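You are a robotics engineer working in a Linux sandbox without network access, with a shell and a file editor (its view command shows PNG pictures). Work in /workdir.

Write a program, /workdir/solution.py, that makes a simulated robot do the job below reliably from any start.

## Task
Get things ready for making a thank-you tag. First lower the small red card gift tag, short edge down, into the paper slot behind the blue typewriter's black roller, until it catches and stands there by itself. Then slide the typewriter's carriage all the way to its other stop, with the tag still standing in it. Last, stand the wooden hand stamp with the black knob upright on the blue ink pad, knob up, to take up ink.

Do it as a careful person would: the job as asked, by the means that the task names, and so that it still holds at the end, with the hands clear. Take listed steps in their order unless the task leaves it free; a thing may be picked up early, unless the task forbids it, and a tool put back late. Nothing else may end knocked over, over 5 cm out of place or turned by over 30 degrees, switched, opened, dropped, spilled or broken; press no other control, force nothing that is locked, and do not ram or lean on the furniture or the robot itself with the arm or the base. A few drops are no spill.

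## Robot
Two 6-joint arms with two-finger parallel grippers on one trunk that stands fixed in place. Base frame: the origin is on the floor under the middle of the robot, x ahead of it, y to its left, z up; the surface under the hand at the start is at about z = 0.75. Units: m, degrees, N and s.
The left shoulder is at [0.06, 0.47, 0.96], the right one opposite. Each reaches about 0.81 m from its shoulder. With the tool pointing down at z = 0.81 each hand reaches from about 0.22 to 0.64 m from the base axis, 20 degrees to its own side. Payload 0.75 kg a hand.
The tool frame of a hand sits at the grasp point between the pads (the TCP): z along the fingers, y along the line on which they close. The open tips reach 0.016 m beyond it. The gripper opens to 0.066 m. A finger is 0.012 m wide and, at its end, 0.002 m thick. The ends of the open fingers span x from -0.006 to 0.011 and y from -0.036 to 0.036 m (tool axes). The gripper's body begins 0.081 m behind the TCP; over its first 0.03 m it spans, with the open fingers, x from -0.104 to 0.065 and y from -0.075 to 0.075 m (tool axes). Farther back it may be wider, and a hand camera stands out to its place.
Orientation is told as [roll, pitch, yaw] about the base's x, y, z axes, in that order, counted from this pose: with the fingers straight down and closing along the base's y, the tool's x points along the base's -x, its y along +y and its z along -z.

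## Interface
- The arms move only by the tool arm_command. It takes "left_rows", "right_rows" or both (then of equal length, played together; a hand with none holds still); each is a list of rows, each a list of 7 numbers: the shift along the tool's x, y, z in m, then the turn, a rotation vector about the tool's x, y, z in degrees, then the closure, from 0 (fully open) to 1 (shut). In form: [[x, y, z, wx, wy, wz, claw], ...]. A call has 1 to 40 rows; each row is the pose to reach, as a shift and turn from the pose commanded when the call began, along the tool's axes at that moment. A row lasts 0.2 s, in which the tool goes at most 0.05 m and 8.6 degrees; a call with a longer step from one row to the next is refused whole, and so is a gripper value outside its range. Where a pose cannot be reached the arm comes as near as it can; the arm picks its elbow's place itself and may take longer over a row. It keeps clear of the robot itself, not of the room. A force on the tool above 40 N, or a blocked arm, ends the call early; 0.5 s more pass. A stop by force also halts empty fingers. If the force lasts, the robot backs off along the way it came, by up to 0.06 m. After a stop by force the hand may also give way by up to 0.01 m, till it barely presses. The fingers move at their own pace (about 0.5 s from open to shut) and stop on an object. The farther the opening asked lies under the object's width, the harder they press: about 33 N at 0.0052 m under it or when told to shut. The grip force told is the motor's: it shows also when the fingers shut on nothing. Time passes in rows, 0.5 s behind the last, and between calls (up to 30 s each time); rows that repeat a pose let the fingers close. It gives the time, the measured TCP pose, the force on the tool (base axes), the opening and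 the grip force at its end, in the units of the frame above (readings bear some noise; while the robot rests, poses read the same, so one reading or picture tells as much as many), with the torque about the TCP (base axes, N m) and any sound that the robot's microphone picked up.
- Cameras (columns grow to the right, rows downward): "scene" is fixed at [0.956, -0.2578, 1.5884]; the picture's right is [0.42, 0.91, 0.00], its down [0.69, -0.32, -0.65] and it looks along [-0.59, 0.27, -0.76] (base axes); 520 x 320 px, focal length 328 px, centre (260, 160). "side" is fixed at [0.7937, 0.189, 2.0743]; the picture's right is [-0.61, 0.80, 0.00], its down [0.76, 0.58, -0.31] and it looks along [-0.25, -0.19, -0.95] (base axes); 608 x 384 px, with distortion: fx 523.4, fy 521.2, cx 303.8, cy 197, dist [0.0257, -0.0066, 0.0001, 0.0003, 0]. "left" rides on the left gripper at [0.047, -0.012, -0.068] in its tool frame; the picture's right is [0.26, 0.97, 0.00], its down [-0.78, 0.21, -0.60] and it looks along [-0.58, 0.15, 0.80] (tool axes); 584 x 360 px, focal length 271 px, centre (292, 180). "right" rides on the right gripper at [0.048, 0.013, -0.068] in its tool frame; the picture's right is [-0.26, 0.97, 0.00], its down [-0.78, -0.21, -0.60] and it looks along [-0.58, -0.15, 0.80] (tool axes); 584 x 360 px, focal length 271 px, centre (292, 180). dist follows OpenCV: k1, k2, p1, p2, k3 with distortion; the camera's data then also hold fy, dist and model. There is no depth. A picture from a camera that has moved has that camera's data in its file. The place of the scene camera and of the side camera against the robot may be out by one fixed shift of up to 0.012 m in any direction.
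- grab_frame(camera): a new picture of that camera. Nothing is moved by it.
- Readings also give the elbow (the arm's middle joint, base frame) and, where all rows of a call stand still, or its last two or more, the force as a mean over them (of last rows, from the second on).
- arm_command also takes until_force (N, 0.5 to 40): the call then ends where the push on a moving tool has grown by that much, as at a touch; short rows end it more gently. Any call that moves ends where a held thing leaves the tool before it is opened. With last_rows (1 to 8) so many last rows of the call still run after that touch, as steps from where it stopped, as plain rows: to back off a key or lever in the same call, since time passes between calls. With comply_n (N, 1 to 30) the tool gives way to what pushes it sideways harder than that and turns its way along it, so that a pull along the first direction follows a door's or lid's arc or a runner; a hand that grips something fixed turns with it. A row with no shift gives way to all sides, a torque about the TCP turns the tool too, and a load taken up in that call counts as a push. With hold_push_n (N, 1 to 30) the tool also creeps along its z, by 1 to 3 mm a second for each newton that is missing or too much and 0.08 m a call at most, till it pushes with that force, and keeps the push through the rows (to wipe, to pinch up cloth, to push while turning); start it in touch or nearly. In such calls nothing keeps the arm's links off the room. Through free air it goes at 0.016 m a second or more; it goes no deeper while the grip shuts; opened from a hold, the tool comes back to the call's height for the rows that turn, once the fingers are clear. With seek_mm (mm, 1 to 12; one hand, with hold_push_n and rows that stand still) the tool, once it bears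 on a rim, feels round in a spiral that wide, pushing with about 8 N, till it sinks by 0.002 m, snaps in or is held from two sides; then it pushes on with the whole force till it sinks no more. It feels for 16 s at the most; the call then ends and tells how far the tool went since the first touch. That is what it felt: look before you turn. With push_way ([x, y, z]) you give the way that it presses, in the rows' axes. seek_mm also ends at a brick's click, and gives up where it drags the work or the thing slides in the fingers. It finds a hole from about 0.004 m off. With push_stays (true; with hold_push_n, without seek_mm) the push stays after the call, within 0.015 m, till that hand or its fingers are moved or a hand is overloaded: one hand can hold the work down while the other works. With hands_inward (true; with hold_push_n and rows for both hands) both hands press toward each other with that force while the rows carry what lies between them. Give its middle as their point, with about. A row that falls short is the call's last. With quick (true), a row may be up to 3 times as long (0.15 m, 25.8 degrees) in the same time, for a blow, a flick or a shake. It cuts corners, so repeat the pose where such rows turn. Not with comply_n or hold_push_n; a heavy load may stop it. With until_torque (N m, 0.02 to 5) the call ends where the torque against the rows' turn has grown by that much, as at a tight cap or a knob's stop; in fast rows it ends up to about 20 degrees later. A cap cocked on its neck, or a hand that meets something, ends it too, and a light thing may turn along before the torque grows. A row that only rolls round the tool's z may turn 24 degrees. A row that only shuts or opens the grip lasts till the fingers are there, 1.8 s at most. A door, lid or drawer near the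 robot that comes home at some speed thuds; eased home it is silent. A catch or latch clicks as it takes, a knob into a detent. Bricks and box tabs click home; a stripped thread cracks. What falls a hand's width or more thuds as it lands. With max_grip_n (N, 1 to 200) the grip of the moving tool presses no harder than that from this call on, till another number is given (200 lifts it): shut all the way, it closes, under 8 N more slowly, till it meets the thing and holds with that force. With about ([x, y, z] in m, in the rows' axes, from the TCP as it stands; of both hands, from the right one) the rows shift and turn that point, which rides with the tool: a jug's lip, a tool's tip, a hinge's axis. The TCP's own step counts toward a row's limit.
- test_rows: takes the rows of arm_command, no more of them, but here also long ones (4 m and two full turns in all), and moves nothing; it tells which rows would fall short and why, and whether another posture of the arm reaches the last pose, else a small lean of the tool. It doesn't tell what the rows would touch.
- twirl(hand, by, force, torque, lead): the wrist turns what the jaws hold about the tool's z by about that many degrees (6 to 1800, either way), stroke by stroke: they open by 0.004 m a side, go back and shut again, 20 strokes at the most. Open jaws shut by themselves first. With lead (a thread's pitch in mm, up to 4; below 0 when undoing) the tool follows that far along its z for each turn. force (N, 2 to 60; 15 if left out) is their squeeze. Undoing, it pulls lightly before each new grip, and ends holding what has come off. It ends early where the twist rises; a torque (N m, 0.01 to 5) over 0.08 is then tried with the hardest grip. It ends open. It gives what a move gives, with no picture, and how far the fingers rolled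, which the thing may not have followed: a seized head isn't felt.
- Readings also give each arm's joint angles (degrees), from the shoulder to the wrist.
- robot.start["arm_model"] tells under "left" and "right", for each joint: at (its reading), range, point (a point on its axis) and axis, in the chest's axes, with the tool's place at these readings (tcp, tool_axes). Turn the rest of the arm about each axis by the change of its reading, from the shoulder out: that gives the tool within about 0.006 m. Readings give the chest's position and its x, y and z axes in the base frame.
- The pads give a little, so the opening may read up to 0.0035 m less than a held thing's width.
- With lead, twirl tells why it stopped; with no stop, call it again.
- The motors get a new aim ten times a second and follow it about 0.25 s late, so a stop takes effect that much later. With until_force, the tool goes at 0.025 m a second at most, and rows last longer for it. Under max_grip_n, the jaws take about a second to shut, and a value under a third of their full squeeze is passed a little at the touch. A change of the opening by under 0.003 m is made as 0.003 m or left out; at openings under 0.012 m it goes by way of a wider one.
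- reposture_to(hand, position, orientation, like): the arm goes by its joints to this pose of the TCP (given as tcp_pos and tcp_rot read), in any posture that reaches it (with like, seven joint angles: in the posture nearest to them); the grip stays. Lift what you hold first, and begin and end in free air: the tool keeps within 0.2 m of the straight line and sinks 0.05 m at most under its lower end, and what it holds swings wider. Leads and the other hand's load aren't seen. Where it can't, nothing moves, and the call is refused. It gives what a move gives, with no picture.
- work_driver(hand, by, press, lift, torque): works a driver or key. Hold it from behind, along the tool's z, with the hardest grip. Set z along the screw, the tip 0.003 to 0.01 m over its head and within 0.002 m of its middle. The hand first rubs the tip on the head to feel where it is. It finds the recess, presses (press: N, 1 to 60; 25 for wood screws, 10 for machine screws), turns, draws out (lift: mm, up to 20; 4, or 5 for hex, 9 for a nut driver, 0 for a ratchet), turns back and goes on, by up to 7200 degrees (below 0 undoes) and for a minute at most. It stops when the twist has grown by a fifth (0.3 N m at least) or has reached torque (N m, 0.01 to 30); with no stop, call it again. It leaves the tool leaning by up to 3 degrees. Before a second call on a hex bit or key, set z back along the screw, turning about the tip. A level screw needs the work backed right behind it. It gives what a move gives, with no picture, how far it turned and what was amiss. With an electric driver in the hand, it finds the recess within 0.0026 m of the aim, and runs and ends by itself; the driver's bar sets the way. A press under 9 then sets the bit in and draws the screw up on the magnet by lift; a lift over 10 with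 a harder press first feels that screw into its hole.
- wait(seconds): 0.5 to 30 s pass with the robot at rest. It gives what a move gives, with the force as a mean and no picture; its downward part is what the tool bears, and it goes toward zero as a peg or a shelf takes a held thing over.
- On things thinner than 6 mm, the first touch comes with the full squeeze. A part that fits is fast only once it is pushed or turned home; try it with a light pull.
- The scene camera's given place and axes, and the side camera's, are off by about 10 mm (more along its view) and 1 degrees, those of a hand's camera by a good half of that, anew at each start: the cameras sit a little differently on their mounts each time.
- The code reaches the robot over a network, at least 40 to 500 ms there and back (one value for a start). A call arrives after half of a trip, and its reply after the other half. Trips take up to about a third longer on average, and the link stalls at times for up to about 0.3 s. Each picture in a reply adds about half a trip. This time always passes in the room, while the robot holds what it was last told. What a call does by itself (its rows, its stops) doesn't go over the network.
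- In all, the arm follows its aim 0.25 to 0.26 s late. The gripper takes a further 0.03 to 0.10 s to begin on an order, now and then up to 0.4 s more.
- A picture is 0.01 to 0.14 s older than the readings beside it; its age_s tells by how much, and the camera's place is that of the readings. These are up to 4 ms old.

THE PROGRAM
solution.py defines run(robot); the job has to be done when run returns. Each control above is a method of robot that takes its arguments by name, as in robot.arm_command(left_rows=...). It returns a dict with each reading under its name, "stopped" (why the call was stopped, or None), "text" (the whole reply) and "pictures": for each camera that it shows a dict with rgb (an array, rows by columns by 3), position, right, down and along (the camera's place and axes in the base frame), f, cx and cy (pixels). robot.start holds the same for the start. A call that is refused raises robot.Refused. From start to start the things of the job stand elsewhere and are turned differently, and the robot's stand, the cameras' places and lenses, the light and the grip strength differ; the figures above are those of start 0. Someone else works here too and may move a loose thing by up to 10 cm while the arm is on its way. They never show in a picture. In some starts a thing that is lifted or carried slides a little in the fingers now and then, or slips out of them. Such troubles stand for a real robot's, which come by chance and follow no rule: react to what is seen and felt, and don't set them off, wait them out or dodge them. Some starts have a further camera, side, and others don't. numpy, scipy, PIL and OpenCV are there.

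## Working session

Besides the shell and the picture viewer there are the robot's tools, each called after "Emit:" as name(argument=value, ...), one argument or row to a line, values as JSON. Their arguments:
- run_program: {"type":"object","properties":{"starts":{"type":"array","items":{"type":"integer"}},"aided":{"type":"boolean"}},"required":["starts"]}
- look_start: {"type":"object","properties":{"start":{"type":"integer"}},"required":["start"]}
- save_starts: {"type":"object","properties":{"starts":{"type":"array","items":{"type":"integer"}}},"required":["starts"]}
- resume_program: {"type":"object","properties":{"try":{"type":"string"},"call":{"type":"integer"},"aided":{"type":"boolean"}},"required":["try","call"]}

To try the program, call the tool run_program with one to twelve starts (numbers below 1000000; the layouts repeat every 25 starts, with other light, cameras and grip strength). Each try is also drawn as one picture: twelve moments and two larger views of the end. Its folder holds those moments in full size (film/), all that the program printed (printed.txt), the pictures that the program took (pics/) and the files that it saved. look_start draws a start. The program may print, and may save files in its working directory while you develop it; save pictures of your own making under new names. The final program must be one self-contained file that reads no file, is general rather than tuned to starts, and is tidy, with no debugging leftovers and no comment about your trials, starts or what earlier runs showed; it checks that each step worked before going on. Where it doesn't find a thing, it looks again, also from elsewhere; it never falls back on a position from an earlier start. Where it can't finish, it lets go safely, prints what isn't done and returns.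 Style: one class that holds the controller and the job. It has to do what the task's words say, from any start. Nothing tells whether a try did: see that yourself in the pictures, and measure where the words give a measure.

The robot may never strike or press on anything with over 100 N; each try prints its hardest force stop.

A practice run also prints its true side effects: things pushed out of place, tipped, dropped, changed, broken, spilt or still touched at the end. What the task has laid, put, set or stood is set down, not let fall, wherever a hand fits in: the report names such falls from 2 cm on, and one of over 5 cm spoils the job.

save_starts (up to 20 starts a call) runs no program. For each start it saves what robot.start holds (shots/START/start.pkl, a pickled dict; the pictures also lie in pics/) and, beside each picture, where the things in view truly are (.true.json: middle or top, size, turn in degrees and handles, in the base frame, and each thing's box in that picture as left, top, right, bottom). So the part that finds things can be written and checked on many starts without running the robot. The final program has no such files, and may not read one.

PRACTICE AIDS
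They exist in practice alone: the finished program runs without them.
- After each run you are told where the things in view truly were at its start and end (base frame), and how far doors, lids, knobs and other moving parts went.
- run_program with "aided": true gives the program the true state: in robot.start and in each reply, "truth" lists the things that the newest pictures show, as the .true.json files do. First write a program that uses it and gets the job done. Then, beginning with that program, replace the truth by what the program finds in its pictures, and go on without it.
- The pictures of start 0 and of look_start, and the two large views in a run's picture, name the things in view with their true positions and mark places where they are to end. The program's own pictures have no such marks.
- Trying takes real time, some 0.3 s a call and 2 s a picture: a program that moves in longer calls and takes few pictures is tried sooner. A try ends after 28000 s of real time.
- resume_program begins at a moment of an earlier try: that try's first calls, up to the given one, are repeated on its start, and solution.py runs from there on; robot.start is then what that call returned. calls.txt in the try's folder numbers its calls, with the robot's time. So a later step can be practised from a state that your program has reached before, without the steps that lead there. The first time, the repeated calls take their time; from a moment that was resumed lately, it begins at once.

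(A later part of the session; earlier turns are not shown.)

```bash
cd /workdir; mkdir -p dev view; cat > dev/tab.py <<'E'
import json,glob,pickle
for s in range(40):
    T={}
    for f in glob.glob(f'shots/{s}/pics/*.true.json'):
        for t in json.load(open(f))['things']: T[t['name']]=t
    d=pickle.load(open(f'shots/{s}/start.pkl','rb'))
    print(s,list(d['pictures']), d['left_tcp_pos'],d['right_tcp_pos'],d['chest position'])
    for n,t in T.items():
        if 'key' in n: continue
        print('    ',n,{k:v for k,v in t.items() if k not in('name','box','moves')})
E
python3 dev/tab.py | head -190
```

```text
0 ['scene', 'right', 'left', 'side'] [0.3245, 0.1422, 1.04] [0.2756, -0.0912, 1.0686] [0.0, 0.0001, 0.9602]
     gift tag {'centre': [0.58, -0.33, 0.819], 'size': [0.05, 0.1, 0.002], 'yaw': -90.0, 'tilt': 0, 'foot_top_z': [0.818, 0.819]}
     typewriter paper slot {'top': [0.536, -0.05, 0.833], 'size': [0.146, 0.006], 'yaw': -90.0}
     typewriter carriage {'centre': [0.519, -0.048, 0.846], 'handles': [[0.412, 0.08, 0.874]], 'axis': [0.0, 1.0, 0.0], 'now': 0.0, 'shut_open': [0.0, 0.09]}
     thanks stamp {'centre': [0.274, 0.17, 0.784], 'size': [0.06, 0.03, 0.068], 'yaw': 156.0, 'tilt': 0, 'foot_top_z': [0.75, 0.818]}
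     blue ink pad {'centre': [0.665, 0.217, 0.757], 'size': [0.1, 0.075, 0.015], 'yaw': 18.0, 'tilt': 0, 'foot_top_z': [0.75, 0.765]}
1 ['scene', 'right', 'left', 'side'] [0.3388, 0.246, 1.0658] [0.2764, -0.088, 1.0767] [0.0002, 0.0001, 0.96]
     gift tag {'centre': [0.53, -0.28, 0.819], 'size': [0.05, 0.1, 0.002], 'yaw': -90.0, 'tilt': 0, 'foot_top_z': [0.818, 0.819]}
     typewriter paper slot {'top': [0.486, 0.0, 0.833], 'size': [0.146, 0.006], 'yaw': -90.0}
     typewriter carriage {'centre': [0.469, 0.002, 0.846], 'handles': [[0.362, 0.13, 0.874]], 'axis': [0.0, 1.0, 0.0], 'now': 0.0, 'shut_open': [0.0, 0.09]}
     thanks stamp {'centre': [0.422, 0.219, 0.784], 'size': [0.06, 0.03, 0.068], 'yaw': 175.0, 'tilt': 0, 'foot_top_z': [0.75, 0.818]}
     blue ink pad {'centre': [0.568, 0.219, 0.757], 'size': [0.1, 0.075, 0.015], 'yaw': 112.0, 'tilt': 0, 'foot_top_z': [0.75, 0.765]}
2 ['scene', 'right', 'left', 'side'] [0.346, 0.2355, 1.0417] [0.3388, -0.1028, 1.0387] [0.0001, -0.0001, 0.96]
     gift tag {'centre': [0.53, -0.33, 0.819], 'size': [0.05, 0.1, 0.002], 'yaw': -90.0, 'tilt': 0, 'foot_top_z': [0.818, 0.819]}
     typewriter paper slot {'top': [0.486, -0.05, 0.833], 'size': [0.146, 0.006], 'yaw': -90.0}
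     typewriter carriage {'centre': [0.469, -0.048, 0.846], 'handles': [[0.362, 0.08, 0.874]], 'axis': [0.0, 1.0, 0.0], 'now': 0.0, 'shut_open': [0.0, 0.09]}
     thanks stamp {'centre': [0.394, 0.252, 0.784], 'size': [0.06, 0.03, 0.068], 'yaw': 5.0, 'tilt': 0, 'foot_top_z': [0.75, 0.818]}
     blue ink pad {'centre': [0.546, 0.185, 0.757], 'size': [0.1, 0.075, 0.015], 'yaw': 49.0, 'tilt': 0, 'foot_top_z': [0.75, 0.765]}
3 ['scene', 'right', 'left', 'side'] [0.3605, 0.2125, 1.0405] [0.2836, -0.062, 1.0926] [0.0001, 0.0001, 0.96]
     gift tag {'centre': [0.53, -0.33, 0.819], 'size': [0.05, 0.1, 0.002], 'yaw': -90.0, 'tilt': 0, 'foot_top_z': [0.818, 0.819]}
     typewriter paper slot {'top': [0.486, -0.05, 0.833], 'size': [0.146, 0.006], 'yaw': -90.0}
     typewriter carriage {'centre': [0.469, -0.048, 0.846], 'handles': [[0.362, 0.08, 0.874]], 'axis': [0.0, 1.0, 0.0], 'now': 0.0, 'shut_open': [0.0, 0.09]}
     thanks stamp {'centre': [0.378, 0.185, 0.784], 'size': [0.06, 0.03, 0.068], 'yaw': -127.0, 'tilt': 0, 'foot_top_z': [0.75, 0.818]}
     blue ink pad {'centre': [0.562, 0.267, 0.757], 'size': [0.1, 0.075, 0.015], 'yaw': 142.0, 'tilt': 0, 'foot_top_z': [0.75, 0.765]}
4 ['scene', 'right', 'left', 'side'] [0.2885, 0.2065, 1.1464] [0.3487, -0.0616, 1.0386] [0.0002, -0.0002, 0.9602]
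     gift tag {'centre': [0.53, -0.33, 0.819], 'size': [0.05, 0.1, 0.002], 'yaw': -90.0, 'tilt': 0, 'foot_top_z': [0.818, 0.819]}
     typewriter paper slot {'top': [0.486, -0.05, 0.833], 'size': [0.146, 0.006], 'yaw': -90.0}
     typewriter carriage {'centre': [0.469, -0.048, 0.846], 'handles': [[0.362, 0.08, 0.874]], 'axis': [0.0, 1.0, 0.0], 'now': 0.0, 'shut_open': [0.0, 0.09]}
     thanks stamp {'centre': [0.325, 0.329, 0.784], 'size': [0.06, 0.03, 0.068], 'yaw': -9.0, 'tilt': 0, 'foot_top_z': [0.75, 0.818]}
     blue ink pad {'centre': [0.612, 0.247, 0.757], 'size': [0.1, 0.075, 0.015], 'yaw': -18.0, 'tilt': 0, 'foot_top_z': [0.75, 0.765]}
5 ['scene', 'right', 'left', 'side'] [0.402, 0.3199, 1.0399] [0.2815, -0.0716, 1.0832] [-0.0, -0.0001, 0.9599]
     gift tag {'centre': [0.53, -0.33, 0.819], 'size': [0.05, 0.1, 0.002], 'yaw': -90.0, 'tilt': 0, 'foot_top_z': [0.818, 0.819]}
     typewriter paper slot {'top': [0.486, -0.05, 0.833], 'size': [0.146, 0.006], 'yaw': -90.0}
     typewriter carriage {'centre': [0.469, -0.048, 0.846], 'handles': [[0.362, 0.08, 0.874]], 'axis': [0.0, 1.0, 0.0], 'now': 0.0, 'shut_open': [0.0, 0.09]}
     thanks stamp {'centre': [0.327, 0.297, 0.784], 'size': [0.06, 0.03, 0.068], 'yaw': 153.0, 'tilt': 0, 'foot_top_z': [0.75, 0.818]}
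     blue ink pad {'centre': [0.467, 0.386, 0.757], 'size': [0.1, 0.075, 0.015], 'yaw': -17.0, 'tilt': 0, 'foot_top_z': [0.75, 0.765]}
6 ['scene', 'right', 'left', 'side'] [0.3602, 0.3176, 1.0621] [0.3429, -0.0877, 1.0394] [0.0, -0.0001, 0.9599]
     gift tag {'centre': [0.53, -0.33, 0.819], 'size': [0.05, 0.1, 0.002], 'yaw': -90.0, 'tilt': 0, 'foot_top_z': [0.818, 0.819]}
     typewriter paper slot {'top': [0.486, -0.05, 0.833], 'size': [0.146, 0.006], 'yaw': -90.0}
     typewriter carriage {'centre': [0.469, -0.048, 0.846], 'handles': [[0.362, 0.08, 0.874]], 'axis': [0.0, 1.0, 0.0], 'now': 0.0, 'shut_open': [0.0, 0.09]}
     thanks stamp {'centre': [0.31, 0.379, 0.784], 'size': [0.06, 0.03, 0.068], 'yaw': -95.0, 'tilt': 0, 'foot_top_z': [0.75, 0.818]}
     blue ink pad {'centre': [0.5, 0.383, 0.757], 'size': [0.1, 0.075, 0.015], 'yaw': 175.0, 'tilt': 0, 'foot_top_z': [0.75, 0.765]}
7 ['scene', 'right', 'left', 'side'] [0.2654, 0.1168, 1.1056] [0.3263, -0.1369, 1.0402] [-0.0002, -0.0001, 0.96]
     gift tag {'centre': [0.58, -0.33, 0.819], 'size': [0.05, 0.1, 0.002], 'yaw': -90.0, 'tilt': 0, 'foot_top_z': [0.818, 0.819]}
     typewriter paper slot {'top': [0.536, -0.05, 0.833], 'size': [0.146, 0.006], 'yaw': -90.0}
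     typewriter carriage {'centre': [0.519, -0.048, 0.846], 'handles': [[0.412, 0.08, 0.874]], 'axis': [0.0, 1.0, 0.0], 'now': 0.0, 'shut_open': [0.0, 0.09]}
     thanks stamp {'centre': [0.452, 0.22, 0.784], 'size': [0.06, 0.03, 0.068], 'yaw': -128.0, 'tilt': 0, 'foot_top_z': [0.75, 0.818]}
     blue ink pad {'centre': [0.665, 0.221, 0.757], 'size': [0.1, 0.075, 0.015], 'yaw': -44.0, 'tilt': 0, 'foot_top_z': [0.75, 0.765]}
8 ['scene', 'right', 'left', 'side'] [0.2895, 0.2046, 1.1042] [0.2833, -0.0605, 1.0839] [-0.0001, -0.0, 0.96]
     gift tag {'centre': [0.53, -0.33, 0.819], 'size': [0.05, 0.1, 0.002], 'yaw': -90.0, 'tilt': 0, 'foot_top_z': [0.818, 0.819]}
     typewriter paper slot {'top': [0.486, -0.05, 0.833], 'size': [0.146, 0.006], 'yaw': -90.0}
     typewriter carriage {'centre': [0.469, -0.048, 0.846], 'handles': [[0.362, 0.08, 0.874]], 'axis': [0.0, 1.0, 0.0], 'now': 0.0, 'shut_open': [0.0, 0.09]}
     thanks stamp {'centre': [0.333, 0.181, 0.784], 'size': [0.06, 0.03, 0.068], 'yaw': -110.0, 'tilt': 0, 'foot_top_z': [0.75, 0.818]}
     blue ink pad {'centre': [0.519, 0.255, 0.757], 'size': [0.1, 0.075, 0.015], 'yaw': -25.0, 'tilt': 0, 'foot_top_z': [0.75, 0.765]}
9 ['scene', 'right', 'left', 'side'] [0.3343, 0.252, 1.0912] [0.2749, -0.094, 1.0849] [0.0002, -0.0, 0.9601]
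     gift tag {'centre': [0.53, -0.33, 0.819], 'size': [0.05, 0.1, 0.002], 'yaw': -90.0, 'tilt': 0, 'foot_top_z': [0.818, 0.819]}
     typewriter paper slot {'top': [0.486, -0.05, 0.833], 'size': [0.146, 0.006], 'yaw': -90.0}
     typewriter carriage {'centre': [0.469, -0.048, 0.846], 'handles': [[0.362, 0.08, 0.874]], 'axis': [0.0, 1.0, 0.0], 'now': 0.0, 'shut_open': [0.0, 0.09]}
     thanks stamp {'centre': [0.382, 0.171, 0.784], 'size': [0.06, 0.03, 0.068], 'yaw': -120.0, 'tilt': 0, 'foot_top_z': [0.75, 0.818]}
     blue ink pad {'centre': [0.577, 0.358, 0.757], 'size': [0.1, 0.075, 0.015], 'yaw': 115.0, 'tilt': 0, 'foot_top_z': [0.75, 0.765]}
10 ['scene', 'right', 'left', 'side'] [0.3037, 0.1827, 1.1106] [0.2791, -0.0797, 1.08] [-0.0001, 0.0, 0.9601]
     gift tag {'centre': [0.53, -0.33, 0.819], 'size': [0.05, 0.1, 0.002], 'yaw': -90.0, 'tilt': 0, 'foot_top_z': [0.818, 0.819]}
     typewriter paper slot {'top': [0.486, -0.05, 0.833], 'size': [0.146, 0.006], 'yaw': -90.0}
     typewriter carriage {'centre': [0.469, -0.048, 0.846], 'handles': [[0.362, 0.08, 0.874]], 'axis': [0.0, 1.0, 0.0], 'now': 0.0, 'shut_open': [0.0, 0.09]}
     thanks stamp {'centre': [0.288, 0.222, 0.784], 'size': [0.06, 0.03, 0.068], 'yaw': 63.0, 'tilt': 0, 'foot_top_z': [0.75, 0.818]}
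     blue ink pad {'centre': [0.551, 0.187, 0.757], 'size': [0.1, 0.075, 0.015], 'yaw': -136.0, 'tilt': 0, 'foot_top_z': [0.75, 0.765]}
11 ['scene', 'right', 'left', 'side'] [0.3638, 0.2066, 1.0397] [0.348, -0.0654, 1.0384] [0.0, -0.0001, 0.9599]
     gift tag {'centre': [0.53, -0.33, 0.819], 'size': [0.05, 0.1, 0.002], 'yaw': -90.0, 'tilt': 0, 'foot_top_z': [0.818, 0.819]}
     typewriter paper slot {'top': [0.486, -0.05, 0.833], 'size': [0.146, 0.006], 'yaw': -90.0}
     typewriter carriage {'centre': [0.469, -0.048, 0.846], 'handles': [[0.362, 0.08, 0.874]], 'axis': [0.0, 1.0, 0.0], 'now': 0.0, 'shut_open': [0.0, 0.09]}
     thanks stamp {'centre': [0.403, 0.376, 0.784], 'size': [0.06, 0.03, 0.068], 'yaw': 6.0, 'tilt': 0, 'foot_top_z': [0.75, 0.818]}
     blue ink pad {'centre': [0.543, 0.247, 0.757], 'size': [0.1, 0.075, 0.015], 'yaw': 165.0, 'tilt': 0, 'foot_top_z': [0.75, 0.765]}
12 ['scene', 'right', 'left', 'side'] [0.3061, 0.1792, 1.0763] [0.3442, -0.0846, 1.0393] [-0.0001, 0.0, 0.9599]
     gift tag {'centre': [0.53, -0.33, 0.819], 'size': [0.05, 0.1, 0.002], 'yaw': -90.0, 'tilt': 0, 'foot_top_z': [0.818, 0.819]}
     typewriter paper slot {'top': [0.486, -0.05, 0.833], 'size': [0.146, 0.006], 'yaw': -90.0}
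     typewriter carriage {'centre': [0.469, -0.048, 0.846], 'handles': [[0.362, 0.08, 0.874]], 'axis': [0.0, 1.0, 0.0], 'now': 0.0, 'shut_open': [0.0, 0.09]}
     thanks stamp {'centre': [0.23, 0.145, 0.784], 'size': [0.06, 0.03, 0.068], 'yaw': 160.0, 'tilt': 0, 'foot_top_z': [0.75, 0.818]}
     blue ink pad {'centre': [0.586, 0.348, 0.757], 'size': [0.1, 0.075, 0.015], 'yaw': -96.0, 'tilt': 0, 'foot_top_z': [0.75, 0.765]}
13 ['scene', 'right', 'left', 'side'] [0.332, 0.2552, 1.1043] [0.2891, -0.0216, 1.0379] [0.0001, 0.0001, 0.9602]
     gift tag {'centre': [0.53, -0.28, 0.819], 'size': [0.05, 0.1, 0.002], 'yaw': -90.0, 'tilt': 0, 'foot_top_z': [0.818, 0.819]}
     typewriter paper slot {'top': [0.486, 0.0, 0.833], 'size': [0.146, 0.006], 'yaw': -90.0}
     typewriter carriage {'centre': [0.469, 0.002, 0.846], 'handles': [[0.362, 0.13, 0.874]], 'axis': [0.0, 1.0, 0.0], 'now': 0.0, 'shut_open': [0.0, 0.09]}
     thanks stamp {'centre': [0.369, 0.344, 0.784], 'size': [0.06, 0.03, 0.068], 'yaw': 33.0, 'tilt': 0, 'foot_top_z': [0.75, 0.818]}
     blue ink pad {'centre': [0.467, 0.42, 0.757], 'size': [0.1, 0.075, 0.015], 'yaw': 83.0, 'tilt': 0, 'foot_top_z': [0.75, 0.765]}
14 ['scene', 'right', 'left', 'side'] [0.3625, 0.2086, 1.04] [0.2778, -0.0811, 1.0802] [0.0002, 0.0, 0.9599]
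     gift tag {'centre': [0.53, -0.33, 0.819], 'size': [0.05, 0.1, 0.002], 'yaw': -90.0, 'tilt': 0, 'foot_top_z': [0.818, 0.819]}
     typewriter paper slot {'top': [0.486, -0.05, 0.833], 'size': [0.146, 0.006], 'yaw': -90.0}
     typewriter carriage {'centre': [0.469, -0.048, 0.846], 'handles': [[0.362, 0.08, 0.874]], 'axis': [0.0, 1.0, 0.0], 'now': 0.0, 'shut_open': [0.0, 0.09]}
     thanks stamp {'centre': [0.348, 0.216, 0.784], 'size': [0.06, 0.03, 0.068], 'yaw': 167.0, 'tilt': 0, 'foot_top_z': [0.75, 0.818]}
     blue ink pad {'centre': [0.468, 0.322, 0.757], 'size': [0.1, 0.075, 0.015], 'yaw': -93.0, 'tilt': 0, 'foot_top_z': [0.75, 0.765]}
15 ['scene', 'right', 'left', 'side'] [0.3089, 0.1738, 1.0962] [0.3297, -0.1285, 1.0392] [0.0, -0.0001, 0.96]
     gift tag {'centre': [0.53, -0.38, 0.819], 'size': [0.05, 0.1, 0.002], 'yaw': -90.0, 'tilt': 0, 'foot_top_z': [0.818, 0.819]}
     typewriter paper slot {'top': [0.486, -0.1, 0.833], 'size': [0.146, 0.006], 'yaw': -90.0}
     typewriter carriage {'centre': [0.469, -0.098, 0.846], 'handles': [[0.362, 0.03, 0.874]], 'axis': [0.0, 1.0, 0.0], 'now': 0.0, 'shut_open': [0.0, 0.09]}
     thanks stamp {'centre': [0.399, 0.128, 0.784], 'size': [0.06, 0.03, 0.068], 'yaw': -46.0, 'tilt': 0, 'foot_top_z': [0.75, 0.818]}
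     blue ink pad {'centre': [0.459, 0.344, 0.757], 'size': [0.1, 0.075, 0.015], 'yaw': -80.0, 'tilt': 0, 'foot_top_z': [0.75, 0.765]}
16 ['scene', 'right', 'left', 'side'] [0.3259, 0.2623, 1.0948] [0.3809, -0.6405, 1.025] [0.0001, 0.0, 0.9602]
     gift tag {'centre': [0.53, -0.28, 0.819], 'size': [0.05, 0.1, 0.002], 'yaw': -90.0, 'tilt': 0, 'foot_top_z': [0.818, 0.819]}
     typewriter paper slot {'top': [0.486, 0.0, 0.833], 'size': [0.146, 0.006], 'yaw': -90.0}
     typewriter carriage {'centre': [0.469, 0.002, 0.846], 'handles': [[0.362, 0.13, 0.874]], 'axis': [0.0, 1.0, 0.0], 'now': 0.0, 'shut_open': [0.0, 0.09]}
     thanks stamp {'centre': [0.354, 0.318, 0.784], 'size': [0.06, 0.03, 0.068], 'yaw': -176.0, 'tilt': 0, 'foot_top_z': [0.75, 0.818]}
     blue ink pad {'centre': [0.543, 0.318, 0.757], 'size': [0.1, 0.075, 0.015], 'yaw': 10.0, 'tilt': 0, 'foot_top_z': [0.75, 0.765]}
17 ['scene', 'right', 'left', 'side'] [0.3033, 0.1838, 1.1087] [0.2807, -0.0738, 1.082] [0.0001, 0.0001, 0.96]
     gift tag {'centre': [0.53, -0.33, 0.819], 'size': [0.05, 0.1, 0.002], 'yaw': -90.0, 'tilt': 0, 'foot_top_z': [0.818, 0.819]}
     typewriter paper slot {'top': [0.486, -0.05, 0.833], 'size': [0.146, 0.006], 'yaw': -90.0}
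     typewriter carriage {'centre': [0.469, -0.048, 0.846], 'handles': [[0.362, 0.08, 0.874]], 'axis': [0.0, 1.0, 0.0], 'now': 0.0, 'shut_open': [0.0, 0.09]}
     thanks stamp {'centre': [0.375, 0.166, 0.784], 'size': [0.06, 0.03, 0.068], 'yaw': -95.0, 'tilt': 0, 'foot_top_z': [0.75, 0.818]}
     blue ink pad {'centre': [0.542, 0.346, 0.757], 'size': [0.1, 0.075, 0.015], 'yaw': -77.0, 'tilt': 0, 'foot_top_z': [0.75, 0.765]}
18 ['scene', 'right', 'left', 'side'] [0.2883, 0.2059, 1.1405] [0.3389, -0.1029, 1.0391] [-0.0, 0.0001, 0.96]
     gift tag {'centre': [0.58, -0.33, 0.819], 'size': [0.05, 0.1, 0.002], 'yaw': -90.0, 'tilt': 0, 'foot_top_z': [0.818, 0.819]}
     typewriter paper slot {'top': [0.536, -0.05, 0.833], 'size': [0.146, 0.006], 'yaw': -90.0}
     typewriter carriage {'centre': [0.519, -0.048, 0.846], 'handles': [[0.412, 0.08, 0.874]], 'axis': [0.0, 1.0, 0.0], 'now': 0.0, 'shut_open': [0.0, 0.09]}
     thanks stamp {'centre': [0.265, 0.32, 0.784], 'size': [0.06, 0.03, 0.068], 'yaw': 28.0, 'tilt': 0, 'foot_top_z': [0.75, 0.818]}
     blue ink pad {'centre': [0.634, 0.372, 0.757], 'size': [0.1, 0.075, 0.015], 'yaw': -144.0, 'tilt': 0, 'foot_top_z': [0.75, 0.765]}
19 ['scene', 'right', 'left', 'side'] [0.2926, 0.2006, 1.1422] [0.3389, -0.1027, 1.0398] [-0.0, 0.0, 0.9599]
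     gift tag {'centre': [0.53, -0.33, 0.819], 'size': [0.05, 0.1, 0.002], 'yaw': -90.0, 'tilt': 0, 'foot_top_z': [0.818, 0.819]}
     typewriter paper slot {'top': [0.486, -0.05, 0.833], 'size': [0.146, 0.006], 'yaw': -90.0}
     typewriter carriage {'centre': [0.469, -0.048, 0.846], 'handles': [[0.362, 0.08, 0.874]], 'axis': [0.0, 1.0, 0.0], 'now': 0.0, 'shut_open': [0.0, 0.09]}
     thanks stamp {'centre': [0.307, 0.198, 0.784], 'size': [0.06, 0.03, 0.068], 'yaw': -110.0, 'tilt': 0, 'foot_top_z': [0.75, 0.818]}
     blue ink pad {'centre': [0.453, 0.222, 0.757], 'size': [0.1, 0.075, 0.015], 'yaw': -36.0, 'tilt': 0, 'foot_top_z': [0.75, 0.765]}
20 ['scene', 'right', 'left', 'side'] [0.318, 0.1571, 1.0701] [0.2842, -0.0576, 1.0848] [0.0001, -0.0, 0.9599]
     gift tag {'centre': [0.53, -0.33, 0.819], 'size': [0.05, 0.1, 0.002], 'yaw': -90.0, 'tilt': 0, 'foot_top_z': [0.818, 0.819]}
     typewriter paper slot {'top': [0.486, -0.05, 0.833], 'size': [0.146, 0.006], 'yaw': -90.0}
     typewriter carriage {'centre': [0.469, -0.048, 0.846], 'handles': [[0.362, 0.08, 0.874]], 'axis': [0.0, 1.0, 0.0], 'now': 0.0, 'shut_open': [0.0, 0.09]}
     thanks stamp {'centre': [0.384, 0.33, 0.784], 'size': [0.06, 0.03, 0.068], 'yaw': -3.0, 'tilt': 0, 'foot_top_z': [0.75, 0.818]}
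     blue ink pad {'centre': [0.407, 0.162, 0.757], 'size': [0.1, 0.075, 0.015], 'yaw': -12.0, 'tilt': 0, 'foot_top_z': [0.75, 0.765]}
21 ['scene', 'right', 'left', 'side'] [0.3376, 0.2467, 1.0416] [0.3477, -0.067, 1.0386] [-0.0, -0.0001, 0.9601]
     gift tag {'centre': [0.58, -0.33, 0.819], 'size': [0.05, 0.1, 0.002], 'yaw': -90.0, 'tilt': 0, 'foot_top_z': [0.818, 0.819]}
     typewriter paper slot {'top': [0.536, -0.05, 0.833], 'size': [0.146, 0.006], 'yaw': -90.0}
     typewriter carriage {'centre': [0.519, -0.048, 0.846], 'handles': [[0.412, 0.08, 0.874]], 'axis': [0.0, 1.0, 0.0], 'now': 0.0, 'shut_open': [0.0, 0.09]}
     thanks stamp {'centre': [0.265, 0.232, 0.784], 'size': [0.06, 0.03, 0.068], 'yaw': 60.0, 'tilt': 0, 'foot_top_z': [0.75, 0.818]}
     blue ink pad {'centre': [0.589, 0.373, 0.757], 'size': [0.1, 0.075, 0.015], 'yaw': 28.0, 'tilt': 0, 'foot_top_z': [0.75, 0.765]}
22 ['scene', 'right', 'left', 'side'] [0.3008, 0.1878, 1.1099] [0.3493, -0.0599, 1.0383] [0.0001, -0.0001, 0.9599]
     gift tag {'centre': [0.58, -0.33, 0.819], 'size': [0.05, 0.1, 0.002], 'yaw': -90.0, 'tilt': 0, 'foot_top_z': [0.818, 0.819]}
     typewriter paper slot {'top': [0.536, -0.05, 0.833], 'size': [0.146, 0.006], 'yaw': -90.0}
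     typewriter carriage {'centre': [0.519, -0.048, 0.846], 'handles': [[0.412, 0.08, 0.874]], 'axis': [0.0, 1.0, 0.0], 'now': 0.0, 'shut_open': [0.0, 0.09]}
     thanks stamp {'centre': [0.425, 0.386, 0.784], 'size': [0.06, 0.03, 0.068], 'yaw': 4.0, 'tilt': 0, 'foot_top_z': [0.75, 0.818]}
     blue ink pad {'centre': [0.51, 0.281, 0.757], 'size': [0.1, 0.075, 0.015], 'yaw': 128.0, 'tilt': 0, 'foot_top_z': [0.75, 0.765]}
23 ['scene', 'right', 'left', 'side'] [0.3943, 0.2428, 1.0408] [0.3496, -0.6923, 1.0701] [0.0, 0.0001, 0.9599]
     gift tag {'centre': [0.58, -0.33, 0.819], 'size': [0.05, 0.1, 0.002], 'yaw': -90.0, 'tilt': 0, 'foot_top_z': [0.818, 0.819]}
     typewriter paper slot {'top': [0.536, -0.05, 0.833], 'size': [0.146, 0.006], 'yaw': -90.0}
     typewriter carriage {'centre': [0.519, -0.048, 0.846], 'handles': [[0.412, 0.08, 0.874]], 'axis': [0.0, 1.0, 0.0], 'now': 0.0, 'shut_open': [0.0, 0.09]}
     thanks stamp {'centre': [0.34, 0.144, 0.784], 'size': [0.06, 0.03, 0.068], 'yaw': -6.0, 'tilt': 0, 'foot_top_z': [0.75, 0.818]}
     blue ink pad {'centre': [0.47, 0.254, 0.757], 'size': [0.1, 0.075, 0.015], 'yaw': -170.0, 'tilt': 0, 'foot_top_z': [0.75, 0.765]}
24 ['scene', 'right', 'left', 'side'] [0.3316, 0.1237, 1.0389] [0.3306, -0.1268, 1.04] [0.0, 0.0001, 0.96]
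     gift tag {'centre': [0.53, -0.38, 0.819], 'size': [0.05, 0.1, 0.002], 'yaw': -90.0, 'tilt': 0, 'foot_top_z': [0.818, 0.819]}
     typewriter paper slot {'top': [0.486, -0.1, 0.833], 'size': [0.146, 0.006], 'yaw': -90.0}
     typewriter carriage {'centre': [0.469, -0.098, 0.846], 'handles': [[0.362, 0.03, 0.874]], 'axis': [0.0, 1.0, 0.0], 'now': 0.0, 'shut_open': [0.0, 0.09]}
     thanks stamp {'centre': [0.415, 0.215, 0.784], 'size': [0.06, 0.03, 0.068], 'yaw': 56.0, 'tilt': 0, 'foot_top_z': [0.75, 0.818]}
     blue ink pad {'centre': [0.626, 0.177, 0.757], 'size': [0.1, 0.075, 0.015], 'yaw': 120.0, 'tilt': 0, 'foot_top_z': [0.75, 0.765]}
25 ['scene', 'right', 'left', 'side'] [0.3236, 0.1435, 1.0401] [0.3289, -0.1317, 1.04] [-0.0001, -0.0001, 0.9599]
     gift tag {'centre': [0.58, -0.33, 0.819], 'size': [0.05, 0.1, 0.002], 'yaw': -90.0, 'tilt': 0, 'foot_top_z': [0.818, 0.819]}
     typewriter paper slot {'top': [0.536, -0.05, 0.833], 'size': [0.146, 0.006], 'yaw': -90.0}
     typewriter carriage {'centre': [0.519, -0.048, 0.846], 'handles': [[0.412, 0.08, 0.874]], 'axis': [0.0, 1.0, 0.0], 'now': 0.0, 'shut_open': [0.0, 0.09]}
     thanks stamp {'centre': [0.274, 0.17, 0.784], 'size': [0.06, 0.03, 0.068], 'yaw': 156.0, 'tilt': 0, 'foot_top_z': [0.75, 0.818]}
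     blue ink pad {'centre': [0.665, 0.217, 0.757], 'size': [0.1, 0.075, 0.015], 'yaw': 18.0, 'tilt': 0, 'foot_top_z': [0.75, 0.765]}
26 ['scene', 'right', 'left', 'side'] [0.2785, 0.2197, 1.1508] [0.2788, -0.0808, 1.0744] [-0.0001, 0.0001, 0.96]
     gift tag {'centre': [0.53, -0.28, 0.819], 'size': [0.05, 0.1, 0.002], 'yaw': -90.0, 'tilt': 0, 'foot_top_z': [0.818, 0.819]}
     typewriter paper slot {'top': [0.486, 0.0, 0.833], 'size': [0.146, 0.006], 'yaw': -90.0}
     typewriter carriage {'centre': [0.469, 0.002, 0.846], 'handles': [[0.362, 0.13, 0.874]], 'axis': [0.0, 1.0, 0.0], 'now': 0.0, 'shut_open': [0.0, 0.09]}
     thanks stamp {'centre': [0.422, 0.219, 0.784], 'size': [0.06, 0.03, 0.068], 'yaw': 175.0, 'tilt': 0, 'foot_top_z': [0.75, 0.818]}
     blue ink pad {'centre': [0.568, 0.219, 0.757], 'size': [0.1, 0.075, 0.015], 'yaw': 112.0, 'tilt': 0, 'foot_top_z': [0.75, 0.765]}
27 ['scene', 'right', 'left', 'side'] [0.3185, 0.1547, 1.0409] [0.3386, -0.1028, 1.0388] [0.0, 0.0001, 0.9601]
     gift tag {'centre': [0.53, -0.33, 0.819], 'size': [0.05, 0.1, 0.002], 'yaw': -90.0, 'tilt': 0, 'foot_top_z': [0.818, 0.819]}
     typewriter paper slot {'top': [0.486, -0.05, 0.833], 'size': [0.146, 0.006], 'yaw': -90.0}
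     typewriter carriage {'centre': [0.469, -0.048, 0.846], 'handles': [[0.362, 0.08, 0.874]], 'axis': [0.0, 1.0, 0.0], 'now': 0.0, 'shut_open': [0.0, 0.09]}
     thanks stamp {'centre': [0.394, 0.252, 0.784], 'size': [0.06, 0.03, 0.068], 'yaw': 5.0, 'tilt': 0, 'foot_top_z': [0.75, 0.818]}
     blue ink pad {'centre': [0.546, 0.185, 0.757], 'size': [0.1, 0.075, 0.015], 'yaw': 49.0, 'tilt': 0, 'foot_top_z': [0.75, 0.765]}
28 ['scene', 'right', 'left', 'side'] [0.344, 0.2382, 1.0827] [0.2707, -0.1044, 1.0836] [0.0, 0.0, 0.9599]
     gift tag {'centre': [0.53, -0.33, 0.819], 'size': [0.05, 0.1, 0.002], 'yaw': -90.0, 'tilt': 0, 'foot_top_z': [0.818, 0.819]}
     typewriter paper slot {'top': [0.486, -0.05, 0.833], 'size': [0.146, 0.006], 'yaw': -90.0}
     typewriter carriage {'centre': [0.469, -0.048, 0.846], 'handles': [[0.362, 0.08, 0.874]], 'axis': [0.0, 1.0, 0.0], 'now': 0.0, 'shut_open': [0.0, 0.09]}
     thanks stamp {'centre': [0.378, 0.185, 0.784], 'size': [0.06, 0.03, 0.068], 'yaw': -127.0, 'tilt': 0, 'foot_top_z': [0.75, 0.818]}
     blue ink pad {'centre': [0.562, 0.267, 0.757], 'size': [0.1, 0.075, 0.015], 'yaw': 142.0, 'tilt': 0, 'foot_top_z': [0.75, 0.765]}
29 ['scene', 'right', 'left', 'side'] [0.3355, 0.2505, 1.071] [0.2863, -0.0481, 1.0879] [-0.0001, -0.0, 0.9601]
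     gift tag {'centre': [0.53, -0.33, 0.819], 'size': [0.05, 0.1, 0.002], 'yaw': -90.0, 'tilt': 0, 'foot_top_z': [0.818, 0.819]}
     typewriter paper slot {'top': [0.486, -0.05, 0.833], 'size': [0.146, 0.006], 'yaw': -90.0}
     typewriter carriage {'centre': [0.469, -0.048, 0.846], 'handles': [[0.362, 0.08, 0.874]], 'axis': [0.0, 1.0, 0.0], 'now': 0.0, 'shut_open': [0.0, 0.09]}
     thanks stamp {'centre': [0.325, 0.329, 0.784], 'size': [0.06, 0.03, 0.068], 'yaw': -9.0, 'tilt': 0, 'foot_top_z': [0.75, 0.818]}
     blue ink pad {'centre': [0.612, 0.247, 0.757], 'size': [0.1, 0.075, 0.015], 'yaw': -18.0, 'tilt': 0, 'foot_top_z': [0.75, 0.765]}
30 ['scene', 'right', 'left', 'side'] [0.3541, 0.2237, 1.0401] [0.2849, -0.0545, 1.0626] [0.0, -0.0001, 0.96]
     gift tag {'centre': [0.53, -0.33, 0.819], 'size': [0.05, 0.1, 0.002], 'yaw': -90.0, 'tilt': 0, 'foot_top_z': [0.818, 0.819]}
     typewriter paper slot {'top': [0.486, -0.05, 0.833], 'size': [0.146, 0.006], 'yaw': -90.0}
     typewriter carriage {'centre': [0.469, -0.048, 0.846], 'handles': [[0.362, 0.08, 0.874]], 'axis': [0.0, 1.0, 0.0], 'now': 0.0, 'shut_open': [0.0, 0.09]}
     thanks stamp {'centre': [0.327, 0.297, 0.784], 'size': [0.06, 0.03, 0.068], 'yaw': 152.0, 'tilt': 0, 'foot_top_z': [0.75, 0.818]}
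     blue ink pad {'centre': [0.467, 0.386, 0.757], 'size': [0.1, 0.075, 0.015], 'yaw': -17.0, 'tilt': 0, 'foot_top_z': [0.75, 0.765]}
31 ['scene', 'right', 'left', 'side'] [0.2837, 0.2131, 1.1198] [0.3423, -0.0898, 1.0395] [-0.0, 0.0, 0.9599]
     gift tag {'centre': [0.53, -0.33, 0.819], 'size': [0.05, 0.1, 0.002], 'yaw': -90.0, 'tilt': 0, 'foot_top_z': [0.818, 0.819]}
     typewriter paper slot {'top': [0.486, -0.05, 0.833], 'size': [0.146, 0.006], 'yaw': -90.0}
     typewriter carriage {'centre': [0.469, -0.048, 0.846], 'handles': [[0.362, 0.08, 0.874]], 'axis': [0.0, 1.0, 0.0], 'now': 0.0, 'shut_open': [0.0, 0.09]}
```

```bash
cd /workdir; cat > dev/mont.py <<'E'
import sys,cv2,numpy as np,pickle
def mont(ims,cols,scale=1):
    h=max(i.shape[0] for i in ims); w=max(i.shape[1] for i in ims)
    rows=(len(ims)+cols-1)//cols
    M=np.zeros((rows*h,cols*w,3),np.uint8)
    for k,i in enumerate(ims): M[k//cols*h:k//cols*h+i.shape[0],k%cols*w:k%cols*w+i.shape[1]]=i
    return cv2.resize(M,None,fx=scale,fy=scale,interpolation=cv2.INTER_CUBIC if scale>1 else cv2.INTER_AREA)
if __name__=='__main__':
    out=sys.argv[1]; cols=int(sys.argv[2]); sc=float(sys.argv[3])
    ims=[]
    for f in sys.argv[4:]:
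        i=cv2.imread(f); cv2.putText(i,f[-30:],(3,12),0,.4,(0,255,0),1); ims.append(i)
    cv2.imwrite(out,mont(ims,cols,sc))
E
python3 dev/mont.py view/a.png 3 1 shots/{0,1,2,3,4,5,6,7,8,9,10,11}/pics/000_scene.png
python3 dev/mont.py view/b.png 2 1.6 shots/0/pics/000_{scene,side,left,right}.png
```

```text
(no output)
```

View /workdir/view/a.png

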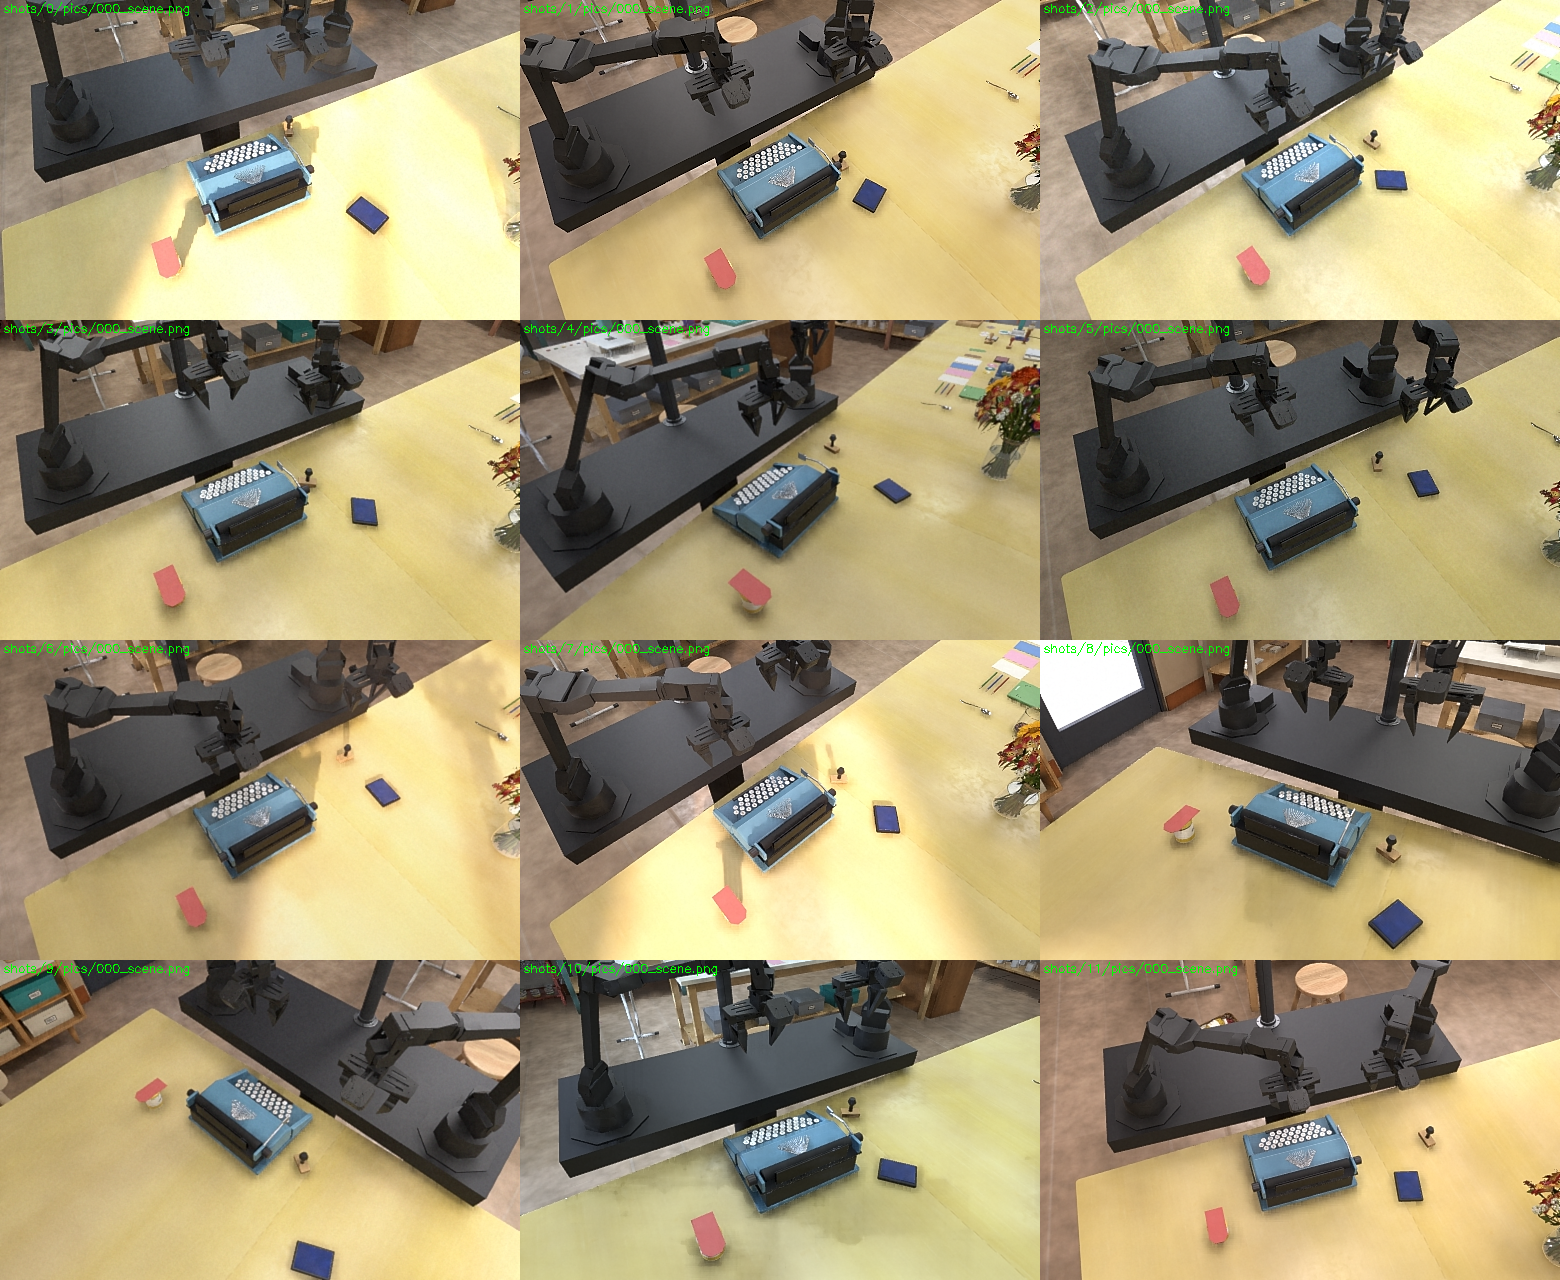

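View /workdir/view/b.png

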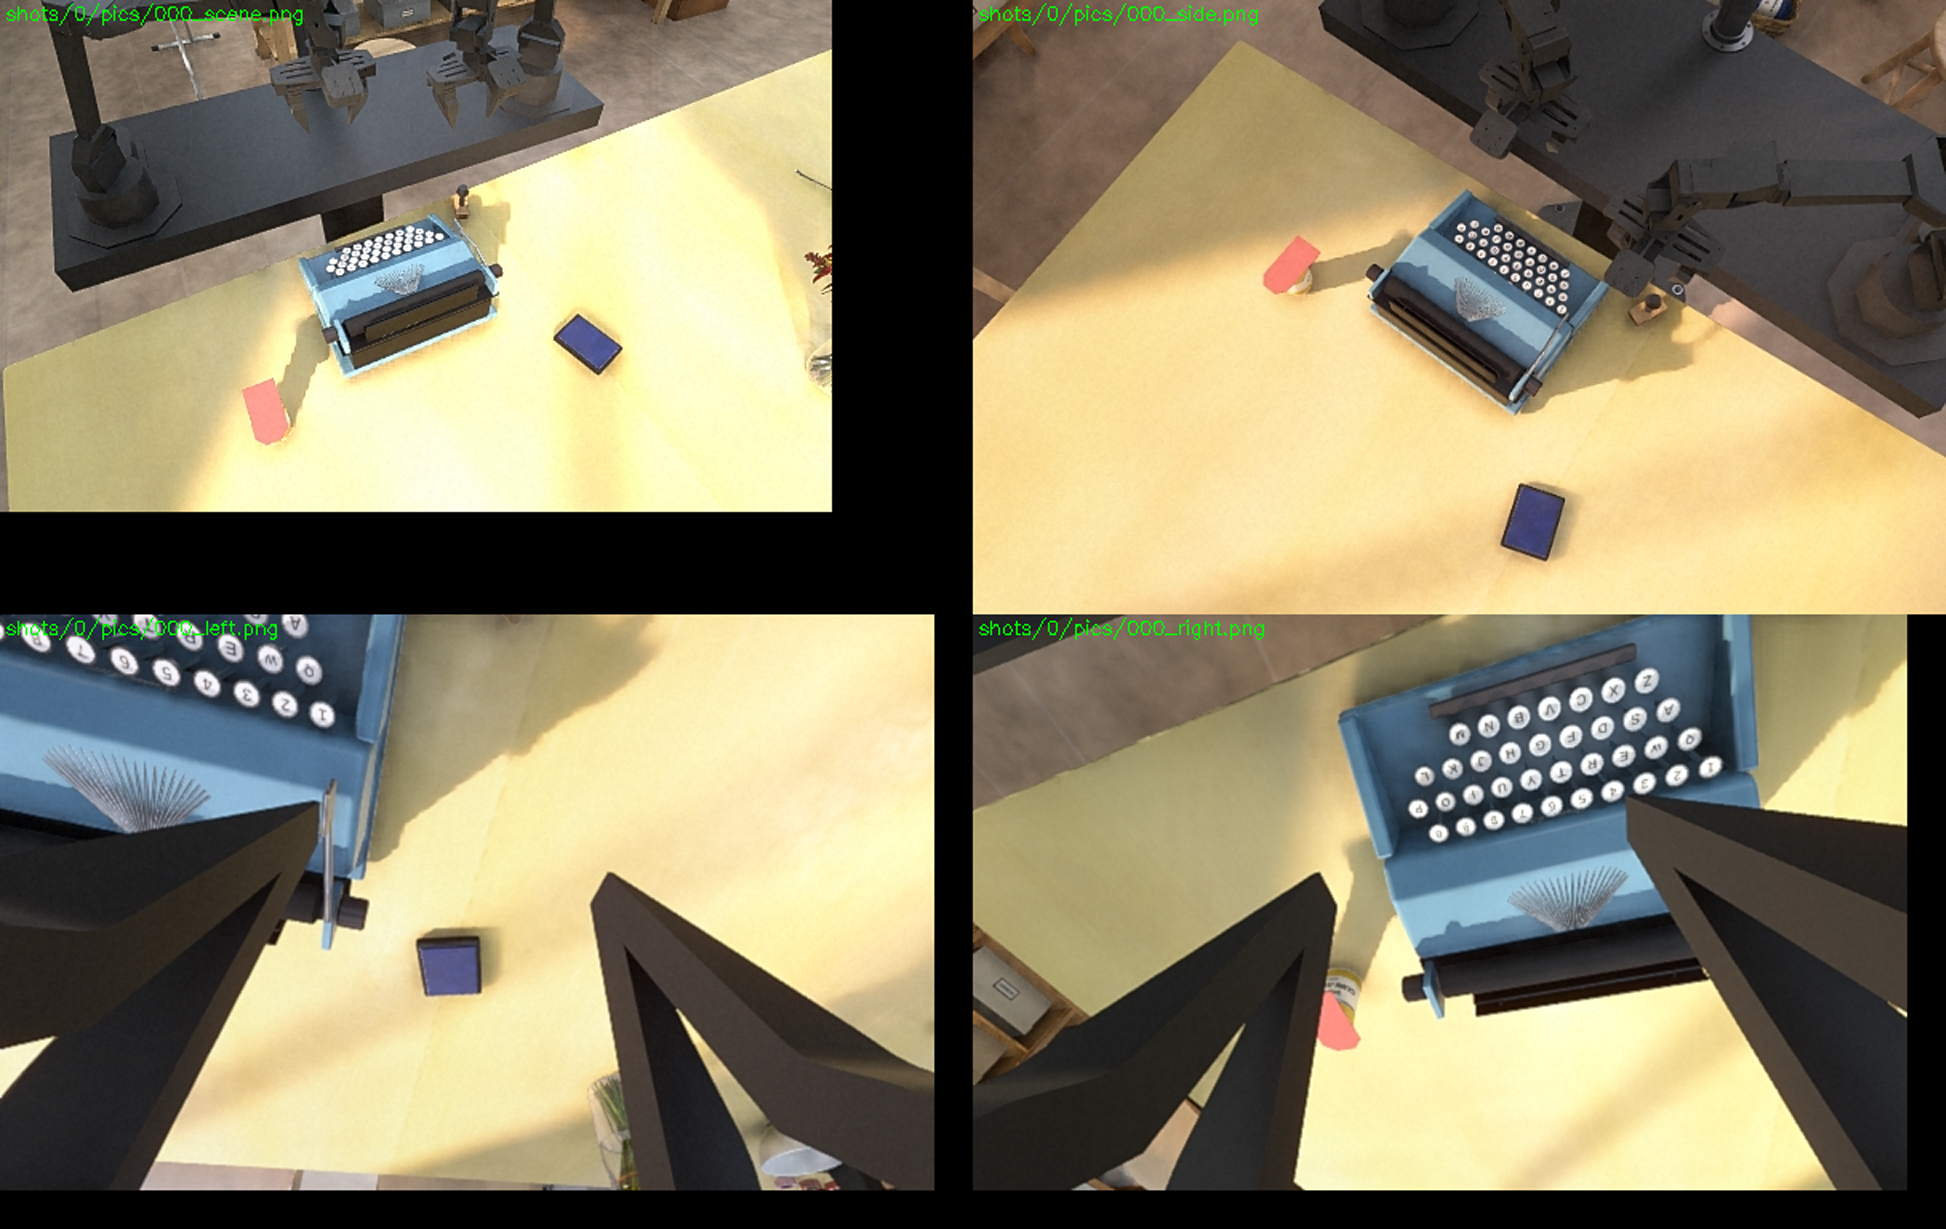

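```bash
cd /workdir; cat > dev/base.py <<'E'
import numpy as np, os, sys, json, pickle
from scipy.spatial.transform import Rotation as Rot
R0=np.diag([-1.,1,-1])
def rpy2R(r): return Rot.from_euler('xyz',r,degrees=True).as_matrix()@R0
def R2rpy(R): return Rot.from_matrix(R@R0).as_euler('xyz',degrees=True)
def unit(v): v=np.asarray(v,float); return v/np.linalg.norm(v)
def frame(z,y):
    z=unit(z); x=unit(np.cross(y,z)); return np.column_stack([x,np.cross(z,x),z])
class X:
    def __init__(s,robot):
        s.r=robot; s.last=robot.start; s.claw={'left':0,'right':0}; s.log=[]
    def pose(s,h): return np.array(s.last[h+'_tcp_pos']),rpy2R(s.last[h+'_tcp_rot'])
    def note(s,res,h,tag=''):
        s.last=res
        print(tag,h,'t',res['time'],res[h+'_tcp_pos'],res[h+'_tcp_rot'],'F',res[h+'_wrist_force'],'w',res[h+'_width'],res[h+'_grasp_force'],'q',res[h+'_joint angles'],res['stopped'],list(res.get('pictures',{})))
    def go(s,h,p=None,R=None,claw=None,v=0.03,w=7,hold=1,**kw):
        p0,Ra=s.pose(h)
        p=p0 if p is None else np.array(p); R=Ra if R is None else R
        if claw is not None: s.claw[h]=claw
        d=Ra.T@(p-p0); rv=np.degrees(Rot.from_matrix(Ra.T@R).as_rotvec())
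        n=int(max(1,np.ceil(np.linalg.norm(d)/v),np.ceil(np.linalg.norm(rv)/w)))
        n=min(n,40-hold)
        rows=[[*(d*min(k,n)/n),*(rv*min(k,n)/n),s.claw[h]] for k in range(1,n+1+hold)]
        res=s.r.arm_command(**{h+'_rows':[[float(a) for a in r] for r in rows]},**kw)
        s.note(res,h,'go'); return res
    def pic(s,c):
        res=s.r.grab_frame(camera=c); return res['pictures'][c]
E
cat dev/base.py > solution.py; cat >> solution.py <<'E'
def run(robot):
    print(os.getcwd(), os.listdir('.'), os.path.exists('/workdir/dev/base.py'))
    x=X(robot)
    r=x.go('left',[0.36,0.36,1.0],rpy2R([0,0,0]))
    print(r['text']); print(r.keys())
    r=robot.grab_frame(camera='right'); print(r['text']); print(r.keys())
    # along the slot from the left
    x.go('right',[0.486,-0.05,0.98],frame([0,0,-1],[1,0,0]))
    x.go('right',[0.486,-0.05,0.92],frame([0,0,-1],[1,0,0]))
    x.go('right',[0.486,-0.12,0.90],frame([0,0,-1],[1,0,0]))
    x.go('right',[0.486,-0.05,0.92],frame([0,0,-1],[0,1,0]))
    x.go('right',[0.53,-0.05,0.92],frame([0,0,-1],[0,1,0]))
    x.go('right',[0.486,-0.2,0.95],frame([0,0,-1],[-1,0,0]))
    x.go('right',[0.486,-0.24,0.86],frame([0,0.3,-1],[-1,0,0]))
    x.go('right',[0.486,-0.26,0.98],frame([0,0,-1],[0,1,0]))
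    x.go('right',[0.53,-0.33,0.90],frame([0,0,-1],[0,1,0]))
    x.go('right',[0.44,-0.33,0.84],frame([0.3,0,-1],[0,1,0]))
    x.go('right',[0.44,-0.33,0.90],frame([1,0,-1],[1,0,1]))
    x.go('right',[0.42,-0.33,0.85],frame([1,0,-0.2],[0,0,1]),claw=0.6)
    x.pic('scene'); x.pic('side')
    print(robot.test_rows(right_rows=[[0,0,0.05,0,0,0,0]]))
E
```

```text
(no output)
```

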